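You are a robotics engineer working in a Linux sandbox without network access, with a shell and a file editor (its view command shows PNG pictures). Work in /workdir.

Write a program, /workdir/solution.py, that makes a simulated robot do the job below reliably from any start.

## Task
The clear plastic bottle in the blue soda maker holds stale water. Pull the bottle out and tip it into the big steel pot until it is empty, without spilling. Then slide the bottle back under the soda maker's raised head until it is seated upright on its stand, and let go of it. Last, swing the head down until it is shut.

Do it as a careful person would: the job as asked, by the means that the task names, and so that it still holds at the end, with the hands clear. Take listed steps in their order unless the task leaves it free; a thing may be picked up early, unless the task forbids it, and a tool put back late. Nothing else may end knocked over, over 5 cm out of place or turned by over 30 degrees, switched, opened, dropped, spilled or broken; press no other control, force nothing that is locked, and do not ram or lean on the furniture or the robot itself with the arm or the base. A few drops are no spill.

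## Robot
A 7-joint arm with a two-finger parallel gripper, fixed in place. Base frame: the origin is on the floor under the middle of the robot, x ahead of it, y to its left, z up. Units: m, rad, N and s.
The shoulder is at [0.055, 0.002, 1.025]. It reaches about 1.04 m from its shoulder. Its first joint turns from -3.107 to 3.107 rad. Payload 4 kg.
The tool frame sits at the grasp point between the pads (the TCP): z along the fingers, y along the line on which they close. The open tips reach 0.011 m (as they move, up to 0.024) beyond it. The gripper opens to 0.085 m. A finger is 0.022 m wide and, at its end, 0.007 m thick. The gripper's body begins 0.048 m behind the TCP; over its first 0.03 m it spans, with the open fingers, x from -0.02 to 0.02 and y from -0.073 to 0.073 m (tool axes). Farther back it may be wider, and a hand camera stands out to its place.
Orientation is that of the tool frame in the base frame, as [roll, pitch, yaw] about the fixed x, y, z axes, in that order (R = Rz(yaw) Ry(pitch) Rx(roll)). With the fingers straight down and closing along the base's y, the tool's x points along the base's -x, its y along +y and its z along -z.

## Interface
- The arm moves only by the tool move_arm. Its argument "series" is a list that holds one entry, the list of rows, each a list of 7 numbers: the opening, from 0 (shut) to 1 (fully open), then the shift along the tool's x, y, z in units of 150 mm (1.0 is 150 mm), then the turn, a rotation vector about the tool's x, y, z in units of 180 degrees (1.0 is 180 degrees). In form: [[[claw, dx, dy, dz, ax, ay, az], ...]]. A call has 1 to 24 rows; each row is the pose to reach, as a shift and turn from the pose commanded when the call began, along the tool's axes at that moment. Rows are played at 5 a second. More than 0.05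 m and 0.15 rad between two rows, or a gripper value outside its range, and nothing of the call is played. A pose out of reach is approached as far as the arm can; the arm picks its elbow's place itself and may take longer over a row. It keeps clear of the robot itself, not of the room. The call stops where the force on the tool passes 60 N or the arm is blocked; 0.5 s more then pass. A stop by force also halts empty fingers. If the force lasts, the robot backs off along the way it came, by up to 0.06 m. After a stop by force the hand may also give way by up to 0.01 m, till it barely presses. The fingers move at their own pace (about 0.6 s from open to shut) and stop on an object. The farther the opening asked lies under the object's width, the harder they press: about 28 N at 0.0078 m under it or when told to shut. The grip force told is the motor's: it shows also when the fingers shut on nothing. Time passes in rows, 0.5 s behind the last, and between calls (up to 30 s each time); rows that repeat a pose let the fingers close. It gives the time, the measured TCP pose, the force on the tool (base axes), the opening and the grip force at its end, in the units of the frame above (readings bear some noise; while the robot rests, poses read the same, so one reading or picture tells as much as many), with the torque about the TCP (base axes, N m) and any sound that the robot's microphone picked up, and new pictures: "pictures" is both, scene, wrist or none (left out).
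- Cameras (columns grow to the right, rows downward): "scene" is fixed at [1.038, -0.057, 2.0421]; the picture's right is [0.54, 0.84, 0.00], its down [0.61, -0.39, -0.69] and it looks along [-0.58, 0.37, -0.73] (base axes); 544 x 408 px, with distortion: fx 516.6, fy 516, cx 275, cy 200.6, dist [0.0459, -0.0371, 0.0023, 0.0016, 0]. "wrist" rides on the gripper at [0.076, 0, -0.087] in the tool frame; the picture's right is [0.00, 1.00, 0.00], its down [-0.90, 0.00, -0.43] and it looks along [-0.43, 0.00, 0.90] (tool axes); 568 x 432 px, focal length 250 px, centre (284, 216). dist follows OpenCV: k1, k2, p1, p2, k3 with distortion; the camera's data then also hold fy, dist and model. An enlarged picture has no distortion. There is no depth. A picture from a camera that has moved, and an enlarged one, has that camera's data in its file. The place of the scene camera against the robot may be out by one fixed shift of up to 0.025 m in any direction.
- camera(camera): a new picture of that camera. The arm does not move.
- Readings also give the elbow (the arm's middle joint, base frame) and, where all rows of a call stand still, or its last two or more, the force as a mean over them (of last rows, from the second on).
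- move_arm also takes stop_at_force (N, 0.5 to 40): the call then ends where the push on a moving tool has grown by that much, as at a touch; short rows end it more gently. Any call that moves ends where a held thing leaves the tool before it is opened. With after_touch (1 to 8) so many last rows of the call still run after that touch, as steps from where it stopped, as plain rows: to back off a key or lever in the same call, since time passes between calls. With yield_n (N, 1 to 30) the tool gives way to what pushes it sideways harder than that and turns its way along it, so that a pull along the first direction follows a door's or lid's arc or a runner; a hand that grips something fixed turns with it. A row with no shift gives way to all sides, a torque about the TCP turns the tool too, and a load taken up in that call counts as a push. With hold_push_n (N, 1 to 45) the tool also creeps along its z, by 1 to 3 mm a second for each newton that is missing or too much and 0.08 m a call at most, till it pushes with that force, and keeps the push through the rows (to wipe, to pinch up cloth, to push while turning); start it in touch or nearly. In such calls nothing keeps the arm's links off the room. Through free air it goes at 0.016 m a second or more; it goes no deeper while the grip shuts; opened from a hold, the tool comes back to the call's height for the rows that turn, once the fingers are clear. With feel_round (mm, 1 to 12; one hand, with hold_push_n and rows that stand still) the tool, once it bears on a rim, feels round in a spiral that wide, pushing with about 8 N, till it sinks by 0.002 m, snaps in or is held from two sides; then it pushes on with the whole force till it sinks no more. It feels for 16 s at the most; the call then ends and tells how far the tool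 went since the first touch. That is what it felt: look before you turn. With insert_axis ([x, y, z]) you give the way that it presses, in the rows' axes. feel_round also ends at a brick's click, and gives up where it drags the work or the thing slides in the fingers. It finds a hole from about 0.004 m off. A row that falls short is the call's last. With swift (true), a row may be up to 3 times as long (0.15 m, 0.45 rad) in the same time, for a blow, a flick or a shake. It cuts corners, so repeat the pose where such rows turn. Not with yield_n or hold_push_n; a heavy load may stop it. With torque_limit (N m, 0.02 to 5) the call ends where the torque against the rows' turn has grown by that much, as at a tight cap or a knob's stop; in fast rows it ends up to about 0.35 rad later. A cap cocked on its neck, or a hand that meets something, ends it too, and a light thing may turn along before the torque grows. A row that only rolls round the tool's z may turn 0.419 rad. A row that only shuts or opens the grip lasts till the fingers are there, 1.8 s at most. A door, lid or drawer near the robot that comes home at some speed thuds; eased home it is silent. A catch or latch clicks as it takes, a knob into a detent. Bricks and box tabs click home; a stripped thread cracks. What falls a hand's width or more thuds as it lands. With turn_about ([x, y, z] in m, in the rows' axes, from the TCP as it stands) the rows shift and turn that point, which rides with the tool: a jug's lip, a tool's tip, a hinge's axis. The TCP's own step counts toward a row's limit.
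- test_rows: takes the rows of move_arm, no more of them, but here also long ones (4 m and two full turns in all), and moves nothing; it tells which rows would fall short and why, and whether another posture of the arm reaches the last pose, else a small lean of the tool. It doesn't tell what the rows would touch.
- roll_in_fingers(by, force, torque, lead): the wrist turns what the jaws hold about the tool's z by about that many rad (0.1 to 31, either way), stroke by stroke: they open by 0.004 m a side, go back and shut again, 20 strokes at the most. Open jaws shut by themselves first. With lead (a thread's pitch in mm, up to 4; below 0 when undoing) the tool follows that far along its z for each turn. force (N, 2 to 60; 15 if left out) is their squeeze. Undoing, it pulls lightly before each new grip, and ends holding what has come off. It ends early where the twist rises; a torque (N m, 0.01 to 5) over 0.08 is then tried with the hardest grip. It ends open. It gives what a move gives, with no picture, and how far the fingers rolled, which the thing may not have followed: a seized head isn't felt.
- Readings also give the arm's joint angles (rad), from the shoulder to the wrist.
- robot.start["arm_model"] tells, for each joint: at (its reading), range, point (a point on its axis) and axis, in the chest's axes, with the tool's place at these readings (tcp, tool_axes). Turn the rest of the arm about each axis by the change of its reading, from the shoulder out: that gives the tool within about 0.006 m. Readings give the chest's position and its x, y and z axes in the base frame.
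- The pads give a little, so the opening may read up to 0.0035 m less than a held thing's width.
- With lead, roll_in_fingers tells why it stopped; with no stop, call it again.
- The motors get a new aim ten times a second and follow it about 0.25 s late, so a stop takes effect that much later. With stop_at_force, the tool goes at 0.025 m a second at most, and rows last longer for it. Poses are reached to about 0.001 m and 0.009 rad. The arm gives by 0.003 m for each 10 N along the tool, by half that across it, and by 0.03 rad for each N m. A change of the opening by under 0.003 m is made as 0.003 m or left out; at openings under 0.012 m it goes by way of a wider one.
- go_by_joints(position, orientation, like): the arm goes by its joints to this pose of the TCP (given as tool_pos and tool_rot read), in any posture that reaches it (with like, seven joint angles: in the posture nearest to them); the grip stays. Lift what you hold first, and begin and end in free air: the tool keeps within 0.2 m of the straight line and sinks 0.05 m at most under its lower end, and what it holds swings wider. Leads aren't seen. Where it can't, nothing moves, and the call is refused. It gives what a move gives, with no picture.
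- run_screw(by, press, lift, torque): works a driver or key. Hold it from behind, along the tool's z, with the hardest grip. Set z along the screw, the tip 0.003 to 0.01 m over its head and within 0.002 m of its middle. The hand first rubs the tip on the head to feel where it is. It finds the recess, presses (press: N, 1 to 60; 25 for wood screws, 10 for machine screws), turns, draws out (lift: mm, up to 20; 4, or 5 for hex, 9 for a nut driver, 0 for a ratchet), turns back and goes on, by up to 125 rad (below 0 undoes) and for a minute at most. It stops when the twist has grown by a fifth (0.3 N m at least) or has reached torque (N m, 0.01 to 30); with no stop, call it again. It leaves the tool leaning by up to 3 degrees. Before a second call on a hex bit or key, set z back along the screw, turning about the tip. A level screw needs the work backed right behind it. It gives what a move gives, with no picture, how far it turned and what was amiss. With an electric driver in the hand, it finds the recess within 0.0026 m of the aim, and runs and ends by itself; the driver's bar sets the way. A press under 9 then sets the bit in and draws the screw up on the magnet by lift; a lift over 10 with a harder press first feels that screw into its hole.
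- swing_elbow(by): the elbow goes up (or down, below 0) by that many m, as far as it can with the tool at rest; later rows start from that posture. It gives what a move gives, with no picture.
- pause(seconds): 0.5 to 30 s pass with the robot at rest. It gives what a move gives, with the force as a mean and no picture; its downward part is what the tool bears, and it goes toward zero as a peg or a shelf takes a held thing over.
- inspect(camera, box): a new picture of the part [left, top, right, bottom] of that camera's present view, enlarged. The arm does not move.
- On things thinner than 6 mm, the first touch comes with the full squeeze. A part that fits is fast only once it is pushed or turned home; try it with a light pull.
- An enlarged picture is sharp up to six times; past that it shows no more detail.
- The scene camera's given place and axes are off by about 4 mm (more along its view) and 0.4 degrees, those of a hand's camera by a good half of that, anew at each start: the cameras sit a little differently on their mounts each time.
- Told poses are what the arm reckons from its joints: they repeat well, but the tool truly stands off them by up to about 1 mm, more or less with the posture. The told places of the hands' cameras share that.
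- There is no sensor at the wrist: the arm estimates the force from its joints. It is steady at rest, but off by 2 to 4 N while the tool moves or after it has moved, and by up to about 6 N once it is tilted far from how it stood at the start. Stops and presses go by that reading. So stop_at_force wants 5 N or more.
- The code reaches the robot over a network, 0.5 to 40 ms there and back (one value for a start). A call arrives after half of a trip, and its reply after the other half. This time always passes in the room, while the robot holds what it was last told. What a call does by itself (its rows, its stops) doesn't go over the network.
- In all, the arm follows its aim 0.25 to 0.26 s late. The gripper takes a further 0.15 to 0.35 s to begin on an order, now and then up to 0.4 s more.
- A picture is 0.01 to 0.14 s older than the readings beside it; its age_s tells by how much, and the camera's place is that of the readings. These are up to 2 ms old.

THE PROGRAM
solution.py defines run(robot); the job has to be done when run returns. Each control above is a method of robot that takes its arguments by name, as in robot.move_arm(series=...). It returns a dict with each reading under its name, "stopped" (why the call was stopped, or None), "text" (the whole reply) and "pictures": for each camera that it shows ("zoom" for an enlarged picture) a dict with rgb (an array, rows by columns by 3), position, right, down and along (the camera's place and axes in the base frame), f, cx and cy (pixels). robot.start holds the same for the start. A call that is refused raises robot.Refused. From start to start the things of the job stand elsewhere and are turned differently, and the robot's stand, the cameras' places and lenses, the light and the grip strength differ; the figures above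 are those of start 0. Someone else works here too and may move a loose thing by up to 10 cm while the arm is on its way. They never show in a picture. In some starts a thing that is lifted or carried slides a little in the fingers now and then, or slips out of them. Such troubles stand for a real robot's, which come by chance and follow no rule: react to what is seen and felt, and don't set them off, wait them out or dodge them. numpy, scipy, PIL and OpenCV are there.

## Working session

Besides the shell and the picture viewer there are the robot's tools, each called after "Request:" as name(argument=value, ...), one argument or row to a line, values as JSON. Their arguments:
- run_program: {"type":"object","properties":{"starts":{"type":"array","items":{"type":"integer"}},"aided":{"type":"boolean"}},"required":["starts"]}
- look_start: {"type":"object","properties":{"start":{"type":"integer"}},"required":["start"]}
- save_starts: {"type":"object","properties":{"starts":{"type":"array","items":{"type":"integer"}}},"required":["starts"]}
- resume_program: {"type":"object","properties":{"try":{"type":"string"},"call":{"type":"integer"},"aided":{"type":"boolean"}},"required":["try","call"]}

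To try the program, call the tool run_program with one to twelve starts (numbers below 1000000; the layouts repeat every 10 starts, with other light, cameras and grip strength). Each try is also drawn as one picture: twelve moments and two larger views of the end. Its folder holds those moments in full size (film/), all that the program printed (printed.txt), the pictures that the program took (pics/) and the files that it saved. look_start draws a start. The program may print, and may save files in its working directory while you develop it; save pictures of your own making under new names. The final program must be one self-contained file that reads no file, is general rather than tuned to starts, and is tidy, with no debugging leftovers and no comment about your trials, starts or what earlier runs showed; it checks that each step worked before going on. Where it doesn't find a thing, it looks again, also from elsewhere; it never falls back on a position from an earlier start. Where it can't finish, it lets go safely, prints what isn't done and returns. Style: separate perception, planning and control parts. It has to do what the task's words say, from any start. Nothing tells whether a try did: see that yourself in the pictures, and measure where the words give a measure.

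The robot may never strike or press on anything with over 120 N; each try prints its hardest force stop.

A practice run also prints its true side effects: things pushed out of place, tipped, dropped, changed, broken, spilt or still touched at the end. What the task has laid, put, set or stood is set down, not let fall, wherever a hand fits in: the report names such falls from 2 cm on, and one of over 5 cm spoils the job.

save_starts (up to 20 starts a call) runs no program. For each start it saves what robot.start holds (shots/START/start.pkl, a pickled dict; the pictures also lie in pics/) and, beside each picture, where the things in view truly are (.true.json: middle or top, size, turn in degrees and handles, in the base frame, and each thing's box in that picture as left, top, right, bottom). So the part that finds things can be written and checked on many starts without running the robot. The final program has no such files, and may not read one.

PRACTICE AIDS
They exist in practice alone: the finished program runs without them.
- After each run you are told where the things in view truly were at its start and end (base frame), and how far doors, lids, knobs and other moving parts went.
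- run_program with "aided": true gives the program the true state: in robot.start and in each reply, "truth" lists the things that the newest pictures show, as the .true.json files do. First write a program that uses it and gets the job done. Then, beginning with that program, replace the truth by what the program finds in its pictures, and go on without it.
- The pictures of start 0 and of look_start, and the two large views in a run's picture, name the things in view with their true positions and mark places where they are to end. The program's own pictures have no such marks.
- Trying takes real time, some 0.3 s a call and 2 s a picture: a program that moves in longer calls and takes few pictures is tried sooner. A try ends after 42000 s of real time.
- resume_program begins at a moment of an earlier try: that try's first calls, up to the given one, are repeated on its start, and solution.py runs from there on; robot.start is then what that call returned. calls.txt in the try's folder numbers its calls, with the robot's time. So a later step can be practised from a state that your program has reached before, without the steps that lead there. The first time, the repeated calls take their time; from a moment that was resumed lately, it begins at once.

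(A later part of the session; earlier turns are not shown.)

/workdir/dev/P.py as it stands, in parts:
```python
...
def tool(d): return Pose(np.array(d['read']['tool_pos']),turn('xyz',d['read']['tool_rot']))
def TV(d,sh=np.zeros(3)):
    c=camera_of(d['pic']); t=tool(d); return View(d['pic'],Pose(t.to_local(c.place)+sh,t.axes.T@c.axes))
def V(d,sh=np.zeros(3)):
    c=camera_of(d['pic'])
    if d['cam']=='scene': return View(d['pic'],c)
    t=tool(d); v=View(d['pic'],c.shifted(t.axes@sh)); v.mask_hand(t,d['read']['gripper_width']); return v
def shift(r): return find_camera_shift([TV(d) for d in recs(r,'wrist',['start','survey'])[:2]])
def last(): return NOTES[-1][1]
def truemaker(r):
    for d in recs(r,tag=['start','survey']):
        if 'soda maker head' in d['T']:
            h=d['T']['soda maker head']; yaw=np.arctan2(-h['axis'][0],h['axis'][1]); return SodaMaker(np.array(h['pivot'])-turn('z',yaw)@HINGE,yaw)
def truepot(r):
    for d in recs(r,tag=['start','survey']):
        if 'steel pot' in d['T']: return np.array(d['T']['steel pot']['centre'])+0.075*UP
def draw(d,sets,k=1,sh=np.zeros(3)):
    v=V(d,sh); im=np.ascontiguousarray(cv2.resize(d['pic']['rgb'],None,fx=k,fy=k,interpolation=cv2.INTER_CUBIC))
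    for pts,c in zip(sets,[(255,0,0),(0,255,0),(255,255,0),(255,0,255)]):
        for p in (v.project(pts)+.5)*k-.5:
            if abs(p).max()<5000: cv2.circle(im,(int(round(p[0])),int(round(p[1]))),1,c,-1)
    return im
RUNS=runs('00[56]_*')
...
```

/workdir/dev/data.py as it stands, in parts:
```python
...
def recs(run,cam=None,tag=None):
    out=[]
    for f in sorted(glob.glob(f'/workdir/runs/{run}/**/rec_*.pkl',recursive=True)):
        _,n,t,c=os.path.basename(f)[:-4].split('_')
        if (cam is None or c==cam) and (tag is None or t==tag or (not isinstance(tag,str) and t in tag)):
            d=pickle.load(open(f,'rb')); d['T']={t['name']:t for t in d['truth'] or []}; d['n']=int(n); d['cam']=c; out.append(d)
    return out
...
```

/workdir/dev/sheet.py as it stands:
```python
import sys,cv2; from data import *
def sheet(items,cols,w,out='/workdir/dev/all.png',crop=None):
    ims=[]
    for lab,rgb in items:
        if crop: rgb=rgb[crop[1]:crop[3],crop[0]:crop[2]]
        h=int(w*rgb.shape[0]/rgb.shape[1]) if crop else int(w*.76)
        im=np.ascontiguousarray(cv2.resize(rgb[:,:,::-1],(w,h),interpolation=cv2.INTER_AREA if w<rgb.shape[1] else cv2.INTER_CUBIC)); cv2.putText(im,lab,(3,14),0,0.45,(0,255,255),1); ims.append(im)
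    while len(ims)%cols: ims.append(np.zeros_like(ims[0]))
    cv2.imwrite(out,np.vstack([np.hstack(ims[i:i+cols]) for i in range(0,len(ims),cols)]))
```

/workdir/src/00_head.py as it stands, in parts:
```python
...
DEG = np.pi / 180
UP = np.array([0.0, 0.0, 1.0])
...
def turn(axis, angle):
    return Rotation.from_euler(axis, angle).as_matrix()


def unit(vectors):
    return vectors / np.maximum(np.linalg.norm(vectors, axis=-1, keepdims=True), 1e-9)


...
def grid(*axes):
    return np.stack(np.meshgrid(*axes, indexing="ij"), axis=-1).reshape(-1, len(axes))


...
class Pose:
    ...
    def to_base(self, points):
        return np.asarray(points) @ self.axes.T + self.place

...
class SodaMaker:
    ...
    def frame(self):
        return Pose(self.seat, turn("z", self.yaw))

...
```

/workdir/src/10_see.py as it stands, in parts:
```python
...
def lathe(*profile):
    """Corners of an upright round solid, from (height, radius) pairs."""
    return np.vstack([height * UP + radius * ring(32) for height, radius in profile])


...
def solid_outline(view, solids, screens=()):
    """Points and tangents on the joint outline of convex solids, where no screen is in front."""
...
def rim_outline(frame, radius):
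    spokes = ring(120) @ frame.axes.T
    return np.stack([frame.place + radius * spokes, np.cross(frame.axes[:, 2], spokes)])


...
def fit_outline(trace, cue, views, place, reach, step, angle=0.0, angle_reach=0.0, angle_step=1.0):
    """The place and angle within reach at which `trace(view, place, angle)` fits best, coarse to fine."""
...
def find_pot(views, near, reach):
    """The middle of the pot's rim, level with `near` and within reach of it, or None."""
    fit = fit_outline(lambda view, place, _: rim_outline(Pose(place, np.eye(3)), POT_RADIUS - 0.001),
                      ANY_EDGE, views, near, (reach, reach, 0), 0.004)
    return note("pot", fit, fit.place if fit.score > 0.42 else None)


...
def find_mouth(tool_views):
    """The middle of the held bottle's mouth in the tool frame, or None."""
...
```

```bash
cd /workdir/dev; cat > t_pot.py <<'EOF'
from P import *
E=[]
for r in RUNS:
    m=truemaker(r); sh=shift(r); e=[]; R={d['tag']:d for d in recs(r,'wrist')}; D={k:V(d,sh) for k,d in R.items()}; pot=truepot(r)
    t=time.time()
    L=lambda p,q:[np.linalg.norm(p-q)*1e3,last().score*100]
    near=m.frame.to_base([-.22,0,.135])
    find_pot([D['survey'],D['front']],near,.3); e+=L(last().place,pot)
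    for ks in (['side'],['t60'],['t80'],['t60','t80'],['t140b']):
        find_pot([D[k] for k in ks],pot+[.003,.001,.001],.12); e+=L(last().place,pot)
    for d in recs(r,'scene',['ready','high','t60']): find_pot([V(d)],pot,.13); e+=L(last().place,pot)
    E.append(e); print('%-8s'%r[4:],' | '.join('%5.1f %3.0f'%tuple(x) for x in np.reshape(e,(-1,2))),'%.1f'%(time.time()-t))
EOF
python t_pot.py; cat > t_mouth.py <<'EOF'
from P import *
for r in RUNS:
    sh=shift(r); s=''; t=time.time()
    for d in recs(r,'wrist',['grip','lift','out','high','over','t60','upright','low','hover']):
        find_mouth([TV(d,sh)]); f=last(); s+='|%3.0f%4.0f%4.0f%3.0f'%(f.place[0]*1e3,f.place[2]*1e3,f.angle/DEG,f.score*100)
    print('%-2s'%r[9:],s,'%.1f'%(time.time()-t))
EOF
python t_mouth.py
```

```text
start0     3.1  79 | 101.4  49 |   3.8  69 |   4.4  76 |   4.0  83 |   3.9  77 |   8.4  78 |   8.8  80 |   8.4  79 0.6
start1     2.1  73 |   2.3  47 |   5.8  69 |   6.4  74 |   5.9  82 |   9.5  71 |   5.9  66 |   5.0  55 |   6.0  68 0.5
start2     2.8  73 |  89.7  48 |   4.6  68 |   5.9  74 |   4.6  82 |  11.3  68 |   8.8  83 |   8.1  78 |  91.8  69 0.6
start3     2.5  81 |   4.2  76 |   3.7  68 |   5.0  74 |   4.0  81 |   7.6  68 |   5.6  83 |   5.0  84 |   7.1  59 0.5
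start4     2.2  79 |   6.7  78 |   5.1  68 |   5.6  76 |   5.1  83 |   5.6  76 |  13.1  84 |  12.7  84 |  13.5  65 0.6
start5     2.1  74 |   4.6  68 |   5.8  67 |   7.5  73 |   6.9  80 |  10.1  69 |   2.4  80 |   6.3  83 |   5.9  68 0.5
start6     4.5  75 |   4.6  61 |   4.7  67 |   5.4  74 |   5.4  81 |   9.4  69 |  57.0  70 |  56.2  68 |  52.0  45 0.6
start7     1.5  81 |   5.5  81 |   4.7  68 |   4.7  76 |   4.7  83 |   7.0  76 |  14.2  85 |  14.8  80 |  14.4  67 0.5
start8     3.2  70 |   5.4  53 |   1.2  69 |   1.5  76 |   5.1  82 |  12.1  72 |  19.0  74 |  18.4  79 |  17.2  53 0.6
start19    2.6  79 |   5.7  79 |   5.1  69 |   5.8  75 |   5.2  83 |   8.1  75 |   5.8  86 |   5.3  87 |   6.1  64 0.5
start2     2.5  73 |  92.6  48 |   3.9  62 |   5.2  72 |   4.8  80 |  11.3  67 |   8.8  83 |   7.8  76 |  91.8  69 0.6
start10    3.3  74 | 100.6  46 |   5.1  62 |   5.7  73 |   5.7  81 |   6.2  72 |   9.8  82 |   9.6  82 |  10.8  67 0.5
start11    3.5  73 | 102.2  52 |   1.9  62 |   8.1  72 |   6.8  79 |  11.4  65 |   8.4  63 |   8.1  61 |  78.7  68 0.6
start12    3.2  75 |  89.5  46 |   1.7  60 |   5.4  70 |   4.7  78 |   3.2  65 |  18.9  70 |  18.5  73 |  18.2  47 0.5
start13    4.1  79 |   4.2  78 |   2.7  61 |   4.8  72 |   4.6  79 |   5.9  68 |  13.8  67 |  12.7  71 |   6.4  39 0.5
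start14    1.6  77 |   4.8  78 |   4.4  59 |   5.2  73 |   4.6  79 |   6.5  71 |   4.4  85 |   4.4  84 |   6.0  59 0.5
start15    2.2  73 |   5.9  69 |   2.7  61 |   1.2  72 |   1.1  79 |   2.2  66 |   6.1  80 |   6.5  70 |   5.9  73 0.6
start16    3.4  75 |   6.6  61 |   4.0  61 |   5.0  72 |   4.4  79 |   2.7  66 |  37.1  81 |  37.1  83 |  36.7  53 0.5
start17    1.1  75 |   6.7  79 |   3.9  60 |   4.2  73 |   3.9  80 |   4.0  72 |   4.7  71 |   4.9  73 |  10.0  71 0.5
start18    2.7  67 |   8.1  52 |   3.4  60 |   5.2  71 |   6.1  77 |   3.2  64 |   8.8  77 |   9.9  82 |  10.0  65 0.5
0  | 13   2  -5 50| -8  22 -15 47| 12   4  -2 52| 10   3  -2 40| 12   6   1 58|-11 -21 -10 46| 12   4  -2 57| 12   5  -0 53| 11   4  -5 49 4.1
1  | 10   4   0 64| 12   2  -2 58| 10   4   0 60| 16  -5  -6 43| 10   4   0 62|  7   7   1 41| 13  -0  -2 52|  8   7   1 52|  0  16   6 49 4.0
2  | 12   1  -3 50|  8   7   1 50| 10   4   0 55| 10   3   0 46| 10   0  -2 65|  2   1   6 52| -2  -2  14 56| -5   2  16 60|  3  -6   0 51 4.2
3  | 11   1  -2 61| 10   2  -2 53| 10   4   0 63| 12   2  -2 53|  9   5   0 51| 12   1  -2 46|  9   4   0 48| 10   2  -2 64| 11   2  -2 55 4.4
4  | 12   1  -3 60| 12   2  -3 55|  9   5   0 59| 10   4   0 50| 10   5   0 60| -8 -20   5 38| 10   5   0 57|  8   6   0 55| 12   1  -3 51 4.2
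5  | 10   3  -0 63| 11   1  -2 60| 12   0  -2 63| 11   1  -2 48| 11   1  -3 52| 12   0  -2 49|  6   8   2 45|  9   4   0 55|  7   6   3 52 4.3
6  | 10   3   0 62| 10   2  -2 59| 12  -1  -3 61|  9   2   0 48|  9   3   0 64| 11  -1   0 54|  9   3   2 62| 10   0   0 59| 10   1   0 56 4.2
7  |  7   8   5 64| 10   5   0 57| 12   2  -2 59|  7   7   5 48| 10   4   0 62|-13 -16  20 36|  8   3  -2 54|  8   2   3 64| 10  -2   0 66 4.2
8  | 12   0  -2 67| 10   2  -2 64| 13  -0  -3 63| 16  -6  -6 48| 10   2   0 68| 12  -2  -2 51| 12  -2  -2 63| 15  -8  -2 52|  9   1   1 51 4.4
19 | 11   2  -2 56| 10   2  -5 52|  6   8   6 55|  9   6   1 48| 11   2  -2 59|-16 -14  10 37|  6  10   3 55|  1  16   8 54|  6  10   6 47 4.2
2  | 11   1  -3 50| 10   2  -2 52| 11   1  -2 56| 12   0  -3 52|  8   5   0 57| 12   0  -0 45|  8   5   0 52| 14  -1  -3 57|  9   3   0 52 4.3
10 |  8   5  -3 52|  6   8  -2 51| 11   1  -3 54| 11   2  -3 40|  8   7   0 56| 12   0  27 36|  9 -10   3 57|  7  -6   6 60| -8  -6   0 61 4.2
11 | 12   3  -2 59| 10   4  -2 58| 10   5   0 59| 16  -4  -8 43| 10   5  -2 55|-14 -15  21 43|  3  12   6 56|  7   5   3 59| 10   1   0 57 4.3
12 | 11   3  -2 59| 10   3  -0 57| 11   3  -2 61| 10   3   0 50|  8   6   1 56| 11   0  -2 45|  9  -0   0 61| 11  -1  -2 62|  9   1   0 59 4.1
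13 | 10   4   0 62| 14  -1  -3 54|  9   6   1 58|  9   5   1 50|  5  10   3 54|  9   4   0 48|  8   4   1 58| 12  -4  -3 60| 10  -0  -2 60 4.1
14 | 11  -0  -3 66| 11   0  -3 60| 12  -1  -3 65| 12  -0  -3 58|  8   5   0 61| 12  -2   0 40|  7   5   0 59| 11  -1  -2 62| 11   0  -3 57 4.1
15 | 11   0  -2 65| 11   2  -2 63| 12   0  -2 68| 12  -2  -3 53| 13  -1  -3 47| 12   1  -2 42| 13  -3  -5 44| 11  -0  -2 62| 10   1   0 58 4.3
16 | 12   1  -5 57| 12   1  -5 57| 12   1  -3 58| 10   2  -3 42| 10   4  -2 58| 10   2   1 38|  5  11   3 53| 12  -1  -3 55| 10   0  -2 49 4.1
17 | 12   2  -3 63| 12   1  -3 62| 12  -0  -3 64| 12  -0  -3 52| -6  22  12 53| 12   3  21 34| -5  18  12 51| 10   0   0 56|  8   4   0 58 4.1
18 | 11   2  -2 66| -3   0  -2 65| -2  -1  -3 68| -7   3   0 58| -3   0  -2 71| -6   5  10 49| -9   0  21 60|-10  -1  10 67| -9  -1  -5 61 4.1
```

```bash
cd /workdir/dev; python -c "
from P import *
it=[]
for r,t in [('005_start1','grip'),('005_start1','hover'),('005_start19','low'),('006_start17','over'),('005_start0','lift'),('006_start10','upright'),('005_start8','high'),('006_start11','upright')]:
    sh=shift(r); d=recs(r,'wrist',t)[0]
    it.append((r+d['tag'],draw(d,[tool(d).to_base(rim_outline(Pose(np.array([.012,0,0]),turn('y',np.pi/2)),.02)[0][::4])],4,sh)))
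sheet(it,4,500,crop=(220*4,215*4,350*4,345*4))
"
```

```text
(no output)
```

View /workdir/dev/all.png

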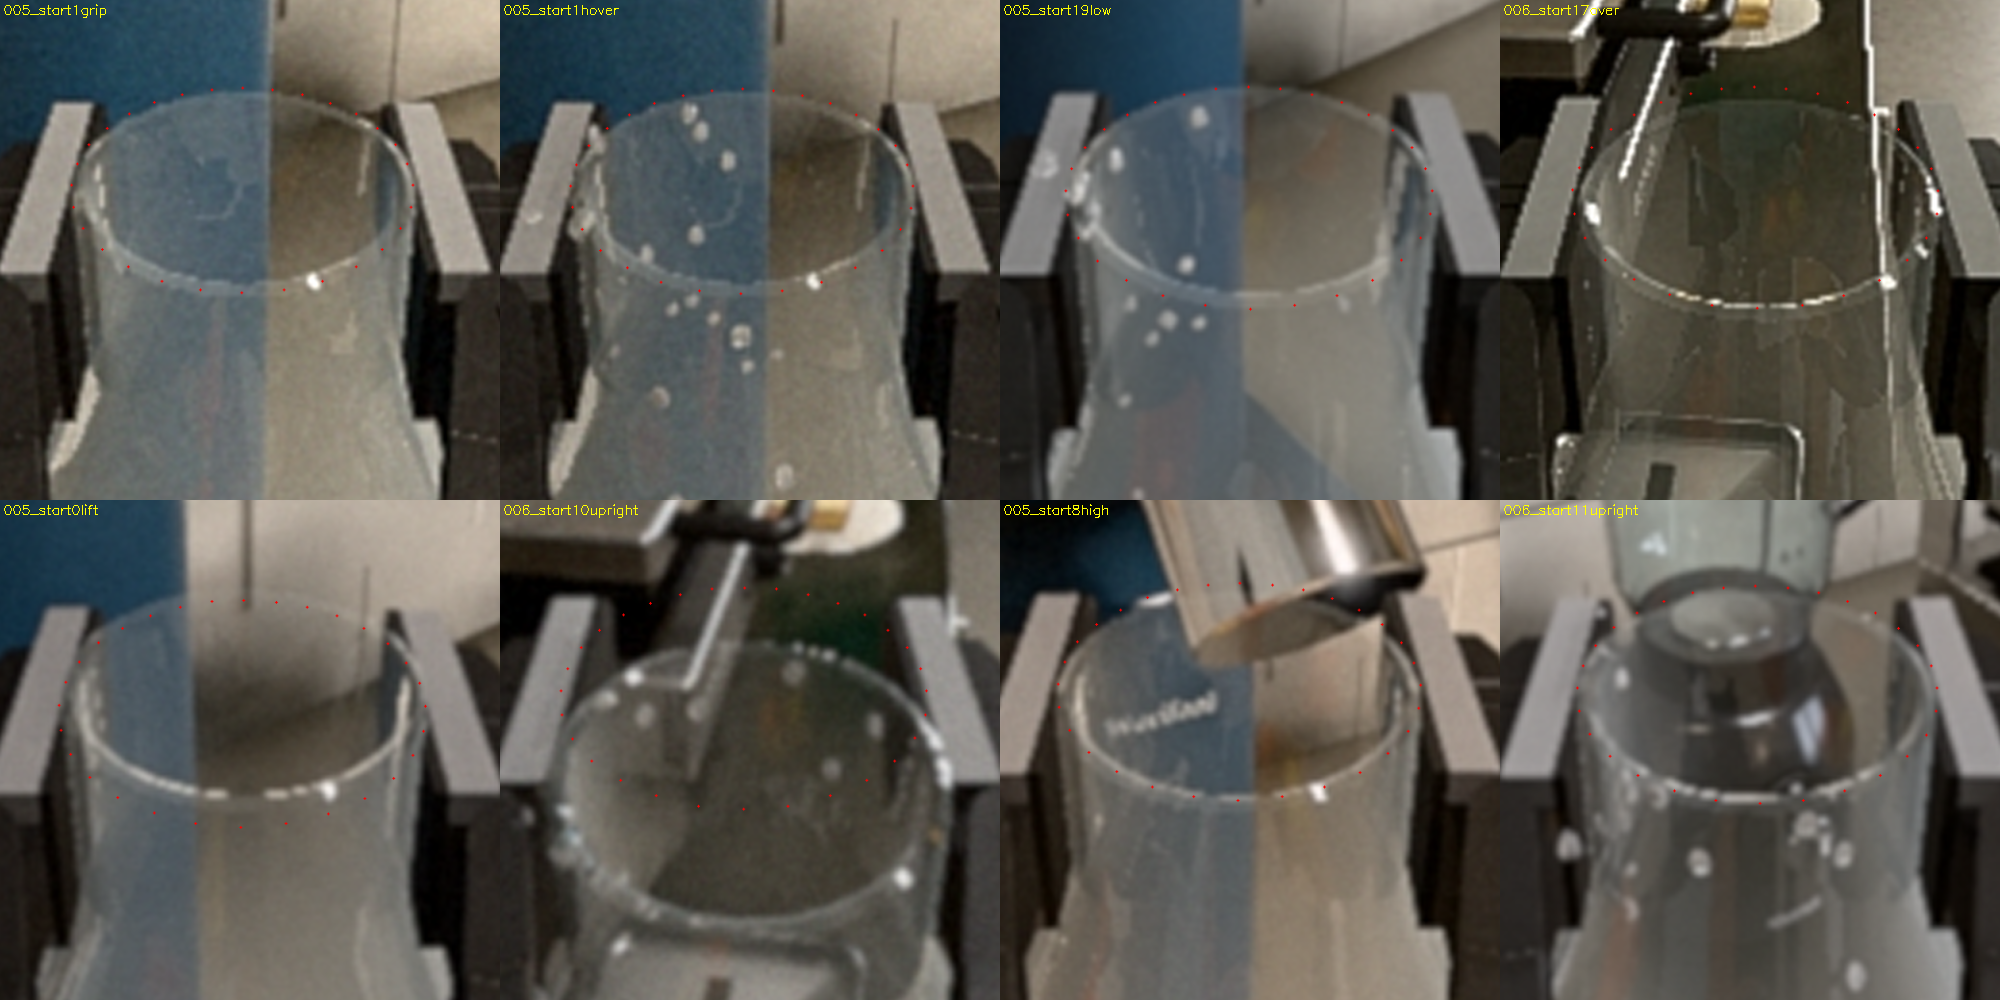

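```bash
cd /workdir/dev; cat > t_mouth.py <<'EOF'
from P import *
ro,ri,faint=[float(x) for x in sys.argv[1:4]]
cue=Cue('lightness',faint,1)
def trace(view, place, pivot):
    fr=Pose(place, turn("y", np.pi / 2 + pivot))
    return np.concatenate([rim_outline(fr,ro)[:,::2]*np.array([1,-1])[:,None,None],rim_outline(fr,ri)[:,::2]],axis=1)
A=[]
for r in RUNS:
    sh=shift(r); s=''; t=time.time()
    for d in recs(r,'wrist',['grip','lift','out','high','over','t60','upright','low','hover']):
        f=fit_outline(trace,cue,[TV(d,sh)],np.array([.002,0,0]),(0.016, 0.001, 0.02), 0.001, 0.0, 24 * DEG, 3 * DEG); s+='|%3.0f%4.0f%4.0f%3.0f'%(f.place[0]*1e3,f.place[2]*1e3,f.angle/DEG,f.score*100)
        if r[9:] not in('7','10','18') and d['tag']!='t60': A.append([f.place[0]*1e3,f.place[2]*1e3,f.angle/DEG,f.score*100])
    if len(sys.argv)>4: print('%-2s'%r[9:],s,'%.1f'%(time.time()-t))
print(sys.argv[1:],np.mean(A,0),np.std(A,0))
EOF
python t_mouth.py .0202 .0187 .015 v & python t_mouth.py .0202 .0182 .015; wait
```

```text
['.0202', '.0182', '.015'] [ 7.9  3.7  0.7 49.4] [3.1 2.3 3.4 5.7]
0  |  7  10   3 49|  5   9  -6 44|  7   9   3 50|  6   8  -5 43| 10   6   0 47|-14 -18  -8 25| 10   6   1 44|  7   9   3 45|  7  10   3 44 6.7
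1  | 10   1  -2 48|  9   4   0 47|  9   4   0 45| 10   4   0 38|  7   7   1 48|  2  12   3 35|  8   5   0 45| 10   1  -2 42|  8   5   0 42 5.4
2  |  5  10   5 41|  5  10   5 42| 12  -1  -3 38|  4   8  -3 41|  4   6   3 54| -6   7   6 37|-10   5  23 46|-12   7  26 42| -6   2   6 41 8.3
3  |  7   6   0 47|  7   6   0 48|  8   5   0 47|  6   8   2 39|  9   4   0 45| -8 -20  -3 25|  9   4   0 46|  8   4   0 48|  8   5   0 49 9.8
4  |  9   4  -2 45|  6   8   2 42|  8   5   0 42| -3  16  -3 36|  8   5   0 52|-12 -17   8 22|  9   5  -2 48| 11   1  -3 40|  8   5   0 41 7.8
5  | 10   2   0 46|  9   2   0 46|  9   2   0 46|  4   7  -3 40| 10   2  -2 44|  5   8   0 39| 10   1  -2 44| 10   0  -2 47| 11  -1  -2 42 7.8
6  |  8   4   0 51|  9   3   0 51|  9   2  -2 50|  4   7  -3 43|  6   4   1 52|  3   8   6 30|  7   4   2 48| 10   1   0 48|  8   2   1 46 9.2
7  |  8   6   0 53| 10   4   0 51| 10   3  -2 53|  8   5   0 42|  9   4   0 55|-14 -16  23 26|  3   6   6 37|  3   6   6 50|  4   5   5 52 7.7
8  | 10   1  -2 51| 10   1  -2 51| 11   0  -2 48| 10   1  -2 42|  9   1  -2 51|  3   9   3 37|  9   1  -2 50|  8   2   3 46|  7   2   2 46 4.0
19 |  6   8   3 49|  9   4   0 46|  8   5   0 43|  3   9  -3 41| 10   2  -2 48|  5  11   5 21| 11   1  -2 40| 12   0  -2 43|  8   7   2 43 7.6
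2  |  7   6   1 41|  4   9   3 41|  8   4   0 45|  4   8  -3 43|  8   4   0 50|  7   1   9 30|  8   4   0 49| 10   1  -2 45|  8   5   0 41 8.0
10 |  5   8   1 48|  4  10   3 44|  6   7   0 54|  2  10  -6 41|  6   7   0 52|  0  13  -6 27|  8  -8   5 53|  7  -8   5 48|-10  -5   0 41 8.7
11 |  7   6   0 46|  8   6   0 46|  8   6   0 45|  9   5   0 42|  8   5   0 46|  3  10  -3 33| 10   2  -2 46|  8   2   0 36|  8   2   2 38 6.6
12 |  8   5   0 48|  5   9   3 43|  8   5   0 44|  4   8  -3 43|  8   4   0 48|-12 -20  -5 34|  6   4   2 51|  4   6   3 46|  5   6   3 48 4.0
13 | 10   4   0 48|  8   6   1 49| 11   1  -2 46|  4   8  -2 43|  7   6   1 48|  7   6   0 31|  8   3   0 45|  5   4   2 47|  4   5   3 53 11.6
14 |  5   7   1 54|  6   7   1 56|  7   5   0 56|  5   7   2 45|  7   4   0 60|  3  11   0 26|  7   5   0 58|  7   5   0 52|  5   7   2 52 8.0
15 |  8   2   0 43|  8   4   0 42|  8   3   0 44|  0  13   6 37| 10   1  -2 43|  4   8   0 37|  9   2   0 45|  7   3   0 40| 10   0  -2 38 6.8
16 |  8   6   0 50|  8   6   0 49|  8   6   0 48|  4  10   3 38|  9   5   0 52|  7   5   3 32| 10   3  -2 53|  8   4   0 51|  6   6   1 50 5.2
17 |  8   5  -2 47|  8   6   0 49|  8   4  -2 49|  4   8  -3 41|  8   4  -2 50|  6  -5  27 24|  8   2  -2 49|  7   4   0 44|  6   6   2 43 8.4
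18 |  8   4   0 48| -8   3   0 48| -8   3   0 52| -8   4   0 47| -8   3   0 50|-14   9   5 42|-14   3  27 42|-16   3  15 54|-15   3  -2 43 6.0
['.0202', '.0187', '.015', 'v'] [ 7.2  4.7  0.4 45.9] [3.4 2.7 3.5 4.5]
```

```bash
cd /workdir/dev; cat > t_mouth.py <<'EOF'
import os; os.environ['OMP_NUM_THREADS']='1'; os.environ['OPENBLAS_NUM_THREADS']='1'
from P import *
ro,ri,faint=[float(x) for x in sys.argv[1:4]]
cue=Cue('lightness',faint,1)
N=lathe((0,ro),(-.03,ro)); B=lathe((-.024,ro),(-.08,.045))
def trace(view, place, pivot):
    fr=Pose(place, turn("y", np.pi / 2 + pivot))
    lip=rim_outline(fr,ri)
    return np.concatenate([solid_outline(view,[fr.to_base(N)],[fr.to_base(B)]),lip[:,lip[0,:,2]<place[2]-.005]],axis=1)
A=[]
for r in RUNS:
    sh=shift(r); s=''; t=time.time()
    for d in recs(r,'wrist',['grip','lift','out','high','over','t60','upright','low','hover']):
        f=fit_outline(trace,cue,[TV(d,sh)],np.array([.002,0,0]),(0.015, 0.0, 0.018), 0.0015, 0.0, 24 * DEG, 3 * DEG); s+='|%3.0f%4.0f%4.0f%3.0f'%(f.place[0]*1e3,f.place[2]*1e3,f.angle/DEG,f.score*100)
        if r[9:] not in('7','10','18') and r!='005_start2' and d['tag'] not in('t60','high'): A.append([f.place[0]*1e3,f.place[2]*1e3,f.angle/DEG,f.score*100])
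    if len(sys.argv)>4: print('%-2s'%r[9:],s,'%.1f'%(time.time()-t))
print(sys.argv[1:],np.mean(A,0),np.std(A,0))
EOF
python t_mouth.py .02 .0187 .015 v & python t_mouth.py .02 .0187 .03; wait
```

```text
['.02', '.0187', '.03'] [ 7.9  4.3 -0.9 57.3] [5.2 4.7 5.4 6.4]
0  |  8   9   2 59|  8   9   2 59| -2  12 -18 57|  5   9  -4 48|  7  10   6 56| 15  21 -22 45|  8   9   5 54| -2  13 -17 56|  8   9   3 58 0.7
1  |  6   8   4 59| 12   1  -2 66|  4  12   5 59|  4  11   5 46|  5   9   3 58|  4  10   4 54| 12   1  -2 64| 12   1  -1 62| 12   0  -2 56 0.7
2  |-10  18 -19 54|  6   9   4 58|  6   8   5 51|-10  17 -17 49|  7   4   3 71| -4   6  13 64| -5   0  18 59| -8   4  22 57| -7   4  10 59 0.7
3  | 10   2  -1 65| 10   2  -1 63| 11   2  -1 68| 10   3  -1 63| 10   2  -1 61|  7  12  -8 48| 10   3   0 64| 10   3   0 72|  9   3   0 62 0.7
4  | 10   3  -2 63| 11   3  -2 58| 11   1  -2 65|  5   9   4 54| 11   2  -2 65| 17  21 -20 48| 11   2  -2 62| 11   1  -2 61| -2  12 -10 48 0.7
5  | 11   1  -1 70| 11   0  -2 66| 11  -0  -2 65|  9   3   1 53| -8  15 -19 57| 10   4   1 61|-10  17 -16 47|  9   3   1 62| 10   1   1 59 0.7
6  |  9   3  -0 64| 11   1  -2 62| 11   1  -2 67|  8   3   1 49| 10   0  -1 63|  5  -3 -20 47|  8   3   3 62| 10   0   1 62| 10   1   1 60 0.7
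7  | 11   2  -1 67| 11   3  -1 63|  6   9   5 50|  5   9   4 52|  7   7   3 57|  8  -6 -11 31|  5   6   2 63|  4   5   8 66|  4   5   7 67 0.7
8  | 12  -0  -2 65| 11   1  -2 71| 12   0  -2 72| 11   1  -1 59| 10   1  -1 74|  3  10   5 51| 10   1   0 67| 10  -0   1 60| 10  -0   0 60 0.7
19 |  7   8   3 61|-12  19 -22 53|  1  15   7 58|  4   9  -3 51|  8   6   3 52|  5  -5 -10 29|  8   7   4 54|  1  15   8 54|-13  21 -22 45 0.7
2  |-10  17 -18 58|-12  18 -20 55| 11   1  -2 64| 11   1  -2 59| 10   2  -1 62|  9   3   0 54| 10   1  -1 60| 11   1  -2 65|-12  18 -19 53 0.7
10 |  5   9   2 62|  5   9   2 58|  8   5  -1 67|  5   9   3 51|  5   9   3 58|  7  13  -5 43|  5  -5  10 56|  5  -5   8 52|-12  -3   4 67 0.7
11 |  5  10   4 61| 11   3  -1 69| 11   2  -2 73|  4  12   5 49| 10   4   0 68|  4   0 -25 40| 11   1  -2 67|  8   3   2 62|  5   6   5 57 0.7
12 |  5   9   5 50|  5   9   4 55| 11   2  -2 61|  4   9   4 54|  8   4   1 56| 11   1  -2 49|  6   4   5 61|  6   8  -6 52|  5   6   5 61 0.7
13 | 10   4   2 63| 10   3   0 60| 11   1   0 64|  5   9   5 53| 10   3   0 61|  5  -1 -23 47| 10   2   0 59|  6   3   3 69|  5   4   4 64 0.8
14 |  9   1  -2 65|  5   7   2 54|  9   1  -2 71|  5   8   4 59|  5   7   3 58|  7  11  -5 42|  9   2  -1 61|  9   1  -2 66|  5   7   2 51 0.7
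15 |  5   8   4 61|  5   8   4 63| 11  -0  -2 64|  0  14   8 48| 11   0  -2 52|  4   9   1 38|  5   1 -23 36|  5  12  -6 47|  6   7   5 54 0.7
16 | 11   2  -2 63|  5  10   4 57| 12   1  -2 62|  9   5   1 47| 11   3  -1 65| 10   6  -6 47| 11   3   0 62|  9   1   0 66| 10   1  -1 61 0.7
17 | 11   1  -3 63| 11   2  -2 53| 10   2  -2 69| 11   1  -2 53|-12  20 -17 55|  7  -8   5 37|-14  20 -18 52|  6   6   2 56|  6   6   2 53 0.7
18 | 12  -1  -2 59| -2  -2  -2 67| -2  -2  -2 69| -3  -1  -2 67| -8   5   5 71|-11   9  16 62|-13   2  28 64|-15   3  17 74|-14   3  -1 60 0.6
['.02', '.0187', '.015', 'v'] [ 6.9  5.2 -1.6 60.4] [6.2 5.3 6.6 6.2]
```

```bash
cd /workdir/dev; cat > t_mouth.py <<'EOF'
import os; os.environ['OMP_NUM_THREADS']='1'; os.environ['OPENBLAS_NUM_THREADS']='1'
from P import *
ro,faint=[float(x) for x in sys.argv[1:3]]
cue=Cue('lightness',faint,2)
def trace(view, place, pivot): return rim_outline(Pose(place, turn("y", np.pi / 2 + pivot)),ro)
A=[]
for r in RUNS:
    sh=shift(r); s=''; t=time.time()
    for d in recs(r,'wrist',['grip','lift','out','over','upright','low','hover','ready2']):
        v=[TV(d,sh)]
        n=fit_outline(trace,cue,v,np.array([.011,0,0.001]),(0.002, 0.001, 0.003), 0.001, -2*DEG, 3 * DEG, 1.5 * DEG)
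        f=fit_outline(trace,cue,v,np.array([.002,0,0]),(0.015, 0.0, 0.016), 0.001, 0.0, 24 * DEG, 2 * DEG)
        g=f if f.score>n.score+.06 else n
        s+='|%3.0f%4.0f%4.0f%3.0f%3.0f'%(g.place[0]*1e3,g.place[2]*1e3,g.angle/DEG,n.score*100,f.score*100)
        if r[9:] not in('7','10','18') and r!='005_start2' and d['tag'] not in('ready2','high'): A.append([g.place[0]*1e3,g.place[2]*1e3,g.angle/DEG,g.score*100])
    if len(sys.argv)>3: print('%-2s'%r[9:],s,'%.1f'%(time.time()-t))
print(sys.argv[1:],np.mean(A,0),np.std(A,0))
EOF
python t_mouth.py .0195 .015 v & python t_mouth.py .0195 .03; python t_mouth.py .019 .015; python t_mouth.py .0195 .008;  wait
```

```text
0  | 13   2  -4 52 53| 13   2  -4 48 49| 10   5  -4 55 55| 12   5   0 59 58| 12   4  -1 58 58| 12   5  -0 55 55| 11   4  -4 52 50|-13 -15  26 16 28 1.4
1  | 10   4  -0 67 66| 11   2  -2 62 60| 12   2  -1 62 62| 10   4  -1 63 63| 14  -1  -2 54 52| 10   4  -1 51 51|  9   4  -1 50 48|-14 -14  23  7 37 1.3
2  | 12   1  -4 52 51| 12   2  -2 51 52| 10   4   0 57 57| 10   0  -1 67 65| -3  -2   9 22 58| -3  -0  14 23 61| -3   0   5 23 54|  4  -8  26 18 33 1.2
3  | 11   2  -2 63 63| 10   2  -1 54 54| 11   2  -1 66 66|  9   4  -1 52 49|  9   5   0 50 44| 10   2  -1 67 61| 10   2  -2 57 56|-14 -14  26  8 35 1.2
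4  | 12   1  -3 62 62| 12   2  -3 58 57| 10   4  -0 61 61| 10   4  -1 60 57| 10   5  -1 58 53|  9   4  -1 54 56| 12   1  -3 53 53|  4 -10  24  7 34 1.2
5  | 10   2  -0 65 62| 10   2  -0 62 56| 12   0  -2 65 61| 11   1  -3 53 52| 14  -4  -5 46 45| 10   2  -0 57 56| 11  -0  -3 54 53|  0  -8  26  2 23 1.2
6  |  9   3  -0 64 58|  9   3  -1 60 58| 10   2  -1 64 62|  9   2   0 65 62|  8   4   2 63 57| 10   0   0 60 60| 11  -0  -2 58 55| -3   2  26  5 26 1.3
7  | 10   3   2 68 67| 11   2  -1 59 59| 12   2  -1 61 61| 10   4   0 63 63| 10   0  -4 55 55| 10  -1   1 65 65| 11  -3  -0 68 64|  8  -4   3 27 29 1.1
8  | 11   2  -1 69 69| 10   2  -1 66 62| 12   2  -1 64 65| 12  -1  -2 71 71| 12  -2  -1 64 62|  9   2   2 53 55|  9   1   1 54 50|  4 -12  21  9 31 1.1
19 | 11   2  -1 58 58| 10   3  -4 54 53| 10   4   0 59 55| 12   2  -1 61 61| 12   2  -1 56 55| 10   5   0 57 55| 14  -2  -6 49 45|  4 -10  20 11 33 1.3
2  | 10   2  -2 55 52|  9   4  -1 54 52| 11   2  -2 57 57|  8   5  -0 58 57|  8   4  -0 54 53| 14  -2  -4 58 59|  9   4  -1 55 54|  2 -12  22 16 36 1.3
10 |  9   4  -4 54 53|  8   4  -4 53 53| 11   1  -4 56 55|  8   6  -1 58 55|  8  -8   5 37 57|  7  -6   6 25 61| -8  -6  -1 17 63|-14 -14  24  8 32 1.3
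11 | 10   4  -1 64 64| 10   5  -2 60 52| 11   4  -1 63 61| 10   5  -1 57 56| 11   2  -1 55 54|  8   3   2 61 59| 10   1  -0 60 57|-12 -16  22 11 33 1.2
12 | 10   4  -0 63 61| 10   4  -0 60 59| 11   2  -1 62 62| 11   1  -2 54 54| 10  -0  -1 63 61| 12  -2  -2 63 63|  9   1   0 60 60|  2  -2  26  5 28 1.2
13 | 12   2  -1 65 63|  9   6   2 56 55|  9   6   2 60 60| 12   1  -1 56 56|  8   5   1 60 59| 10  -2  -1 62 62|  9   0  -1 62 62|  5 -10  26 10 34 1.3
14 | 10   1  -2 68 66| 11   0  -3 62 58| 10   1  -2 67 67|  8   3  -1 60 62|  8   4  -1 58 60| 10  -0  -1 65 62| 11   0  -3 58 56|-13 -15  20  2 30 1.2
15 |  9   2  -1 67 66| 11   2  -1 64 64| 12   0  -1 69 69| 13  -2  -3 48 47| 12  -2  -2 46 44| 12  -0  -1 63 63| 10   2   0 60 60| -6  18  26  7 22 1.2
16 | 12   2  -4 59 55| 12   2  -4 59 54| 12   2  -2 60 58| 10   4  -1 59 57| 12   0  -3 50 54| 12  -2  -3 56 55| 10   0  -3 51 51|  2  -7  16  1 29 1.3
17 | 12   2  -4 65 63| 12   2  -4 64 60| 12   0  -3 67 66|  9   4  -0 53 52|  8   4  -1 46 51| 10   0   0 58 57|  9   3  -0 61 60|  4  -8  25  3 31 1.3
18 | 11   2  -2 68 68| -2  -2  -3 19 67| -2  -2  -3 20 68| -3   1  -1 26 71|-10   0  22 31 61|-10  -1  11 20 69| -8  -2  -5 24 62|-12 -16  25 -1 23 1.3
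['.0195', '.015', 'v'] [10.6  2.  -1.3 58.9] [1.3 1.9 1.4 5.4]
['.0195', '.03'] [10.6  2.1 -1.1 54. ] [1.1 1.8 1.1 5.3]
['.019', '.015'] [11.5  0.7 -0.6 59. ] [1.8 2.4 1.9 5.2]
['.0195', '.008'] [10.5  1.9 -1.3 60.7] [1.3 2.  1.5 5.4]
```

```bash
cd /workdir/dev; cat > t_water.py <<'EOF'
import os; os.environ['OMP_NUM_THREADS']='1'; os.environ['OPENBLAS_NUM_THREADS']='1'
from P import *
def trace(view,place,_):
    o=rim_outline(Pose(place,np.eye(3)),.0405); far=(o[0]-place)@unit((place-view.camera.place)*[1,1,0])>0.012
    return o[:,far]*np.array([1,-1])[:,None,None]
for r in RUNS:
    m=truemaker(r); sh=shift(r); R={d['tag']:d for d in recs(r,'wrist',['front','side','ready','front2','side2','ready2','t140','t140b'])}; D={k:V(d,sh) for k,d in R.items()}
    s=''
    for sfx in('','2'):
        b=np.array(R['side'+sfx]['T']['soda bottle']['centre'])-.11*UP
        for cue in (LIGHT_INSIDE,ANY_EDGE):
            f=fit_outline(trace,cue,[D[k+sfx] for k in('side','ready')],b+.075*UP,(0,0,.067),.001); s+=' | %3.0f %3.0f'%((f.place[2]-b[2])*1e3,f.score*100)
    df=np.abs(D['t140'].lightness-D['t140b'].lightness)
    print(r,s,[(df>t).sum() for t in(.1,.15,.25)])
# onset tilt
z=np.arange(0,.22,.001)+.0005; rad=np.interp(z,[0,.14,.195,.22],[.041,.041,.019,.019]); g=grid(np.arange(-.042,.042,.001),np.arange(-.042,.042,.001),z); g=g[np.hypot(g[:,0],g[:,1])<np.interp(g[:,2],z,rad)]
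for t in range(50,120,5):
    h=lambda x,z:z*np.cos(t*DEG)-x*np.sin(t*DEG); v=(h(g[:,0],g[:,2])<h(.019,.22)).sum()*1e-3; print(t,'%.0f ml, level %.0f mm'%(v,v*1e3/(np.pi*41**2)),end='; ')
EOF
python t_water.py
```

```text
005_start0  |  38  48 |  16  50 | 125   3 | 144  21 [np.int64(9015), np.int64(4037), np.int64(892)]
005_start1  |  32  65 |  32  53 | 140  19 | 144  22 [np.int64(10355), np.int64(3418), np.int64(868)]
005_start2  |  34  64 |  34  53 | 144   7 | 142  21 [np.int64(4240), np.int64(2091), np.int64(1028)]
005_start3  |  34  58 |  33  51 | 144   1 | 144  17 [np.int64(8133), np.int64(3344), np.int64(917)]
005_start4  |  26  63 |  26  54 | 143  18 | 144  18 [np.int64(23337), np.int64(12426), np.int64(4851)]
005_start5  |  34  60 |  34  54 | 144  24 | 144  22 [np.int64(117899), np.int64(10850), np.int64(2303)]
005_start6  |  32  58 |  33  50 | 141  14 | 144  18 [np.int64(11730), np.int64(2935), np.int64(739)]
005_start7  |  34  63 |  34  54 |  13   9 | 144  21 [np.int64(8235), np.int64(2614), np.int64(572)]
005_start8  |  35  63 |  35  54 |   9  20 | 144  24 [np.int64(11344), np.int64(4697), np.int64(1010)]
005_start19  |  29  62 |  30  52 | 144  17 | 144  17 [np.int64(4066), np.int64(1632), np.int64(545)]
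006_start2  |  34  63 |  13  51 | 144  23 | 143  27 [np.int64(2220), np.int64(832), np.int64(291)]
006_start10  |  27  62 |  27  50 | 138  23 | 138  21 [np.int64(4123), np.int64(786), np.int64(175)]
006_start11  |  35  61 |  35  50 | 144  23 | 142  22 [np.int64(87569), np.int64(4398), np.int64(860)]
006_start12  |  32  59 |  33  53 | 144   9 | 142  21 [np.int64(9099), np.int64(1963), np.int64(450)]
006_start13  |  35  55 |  35  47 | 136   4 | 144  19 [np.int64(25676), np.int64(13917), np.int64(6168)]
006_start14  |  27  64 |  27  52 | 144  19 | 141  15 [np.int64(10769), np.int64(4158), np.int64(1045)]
006_start15  |  36  63 |  13  56 | 144  18 | 144  21 [np.int64(6549), np.int64(2853), np.int64(710)]
006_start16  |  31  59 |  31  48 | 144  23 | 144  22 [np.int64(9651), np.int64(5008), np.int64(1564)]
006_start17  |  28  63 |  28  52 | 144  15 | 142  21 [np.int64(6623), np.int64(2289), np.int64(588)]
006_start18  |  24  58 |  24  47 | 144  19 | 142  22 [np.int64(13473), np.int64(7345), np.int64(2769)]
50 895 ml, level 170 mm; 55 881 ml, level 167 mm; 60 856 ml, level 162 mm; 65 819 ml, level 155 mm; 70 759 ml, level 144 mm; 75 657 ml, level 124 mm; 80 504 ml, level 95 mm; 85 338 ml, level 64 mm; 90 188 ml, level 36 mm; 95 56 ml, level 11 mm; 100 8 ml, level 2 mm; 105 0 ml, level 0 mm; 110 0 ml, level 0 mm; 115 0 ml, level 0 mm; 
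```

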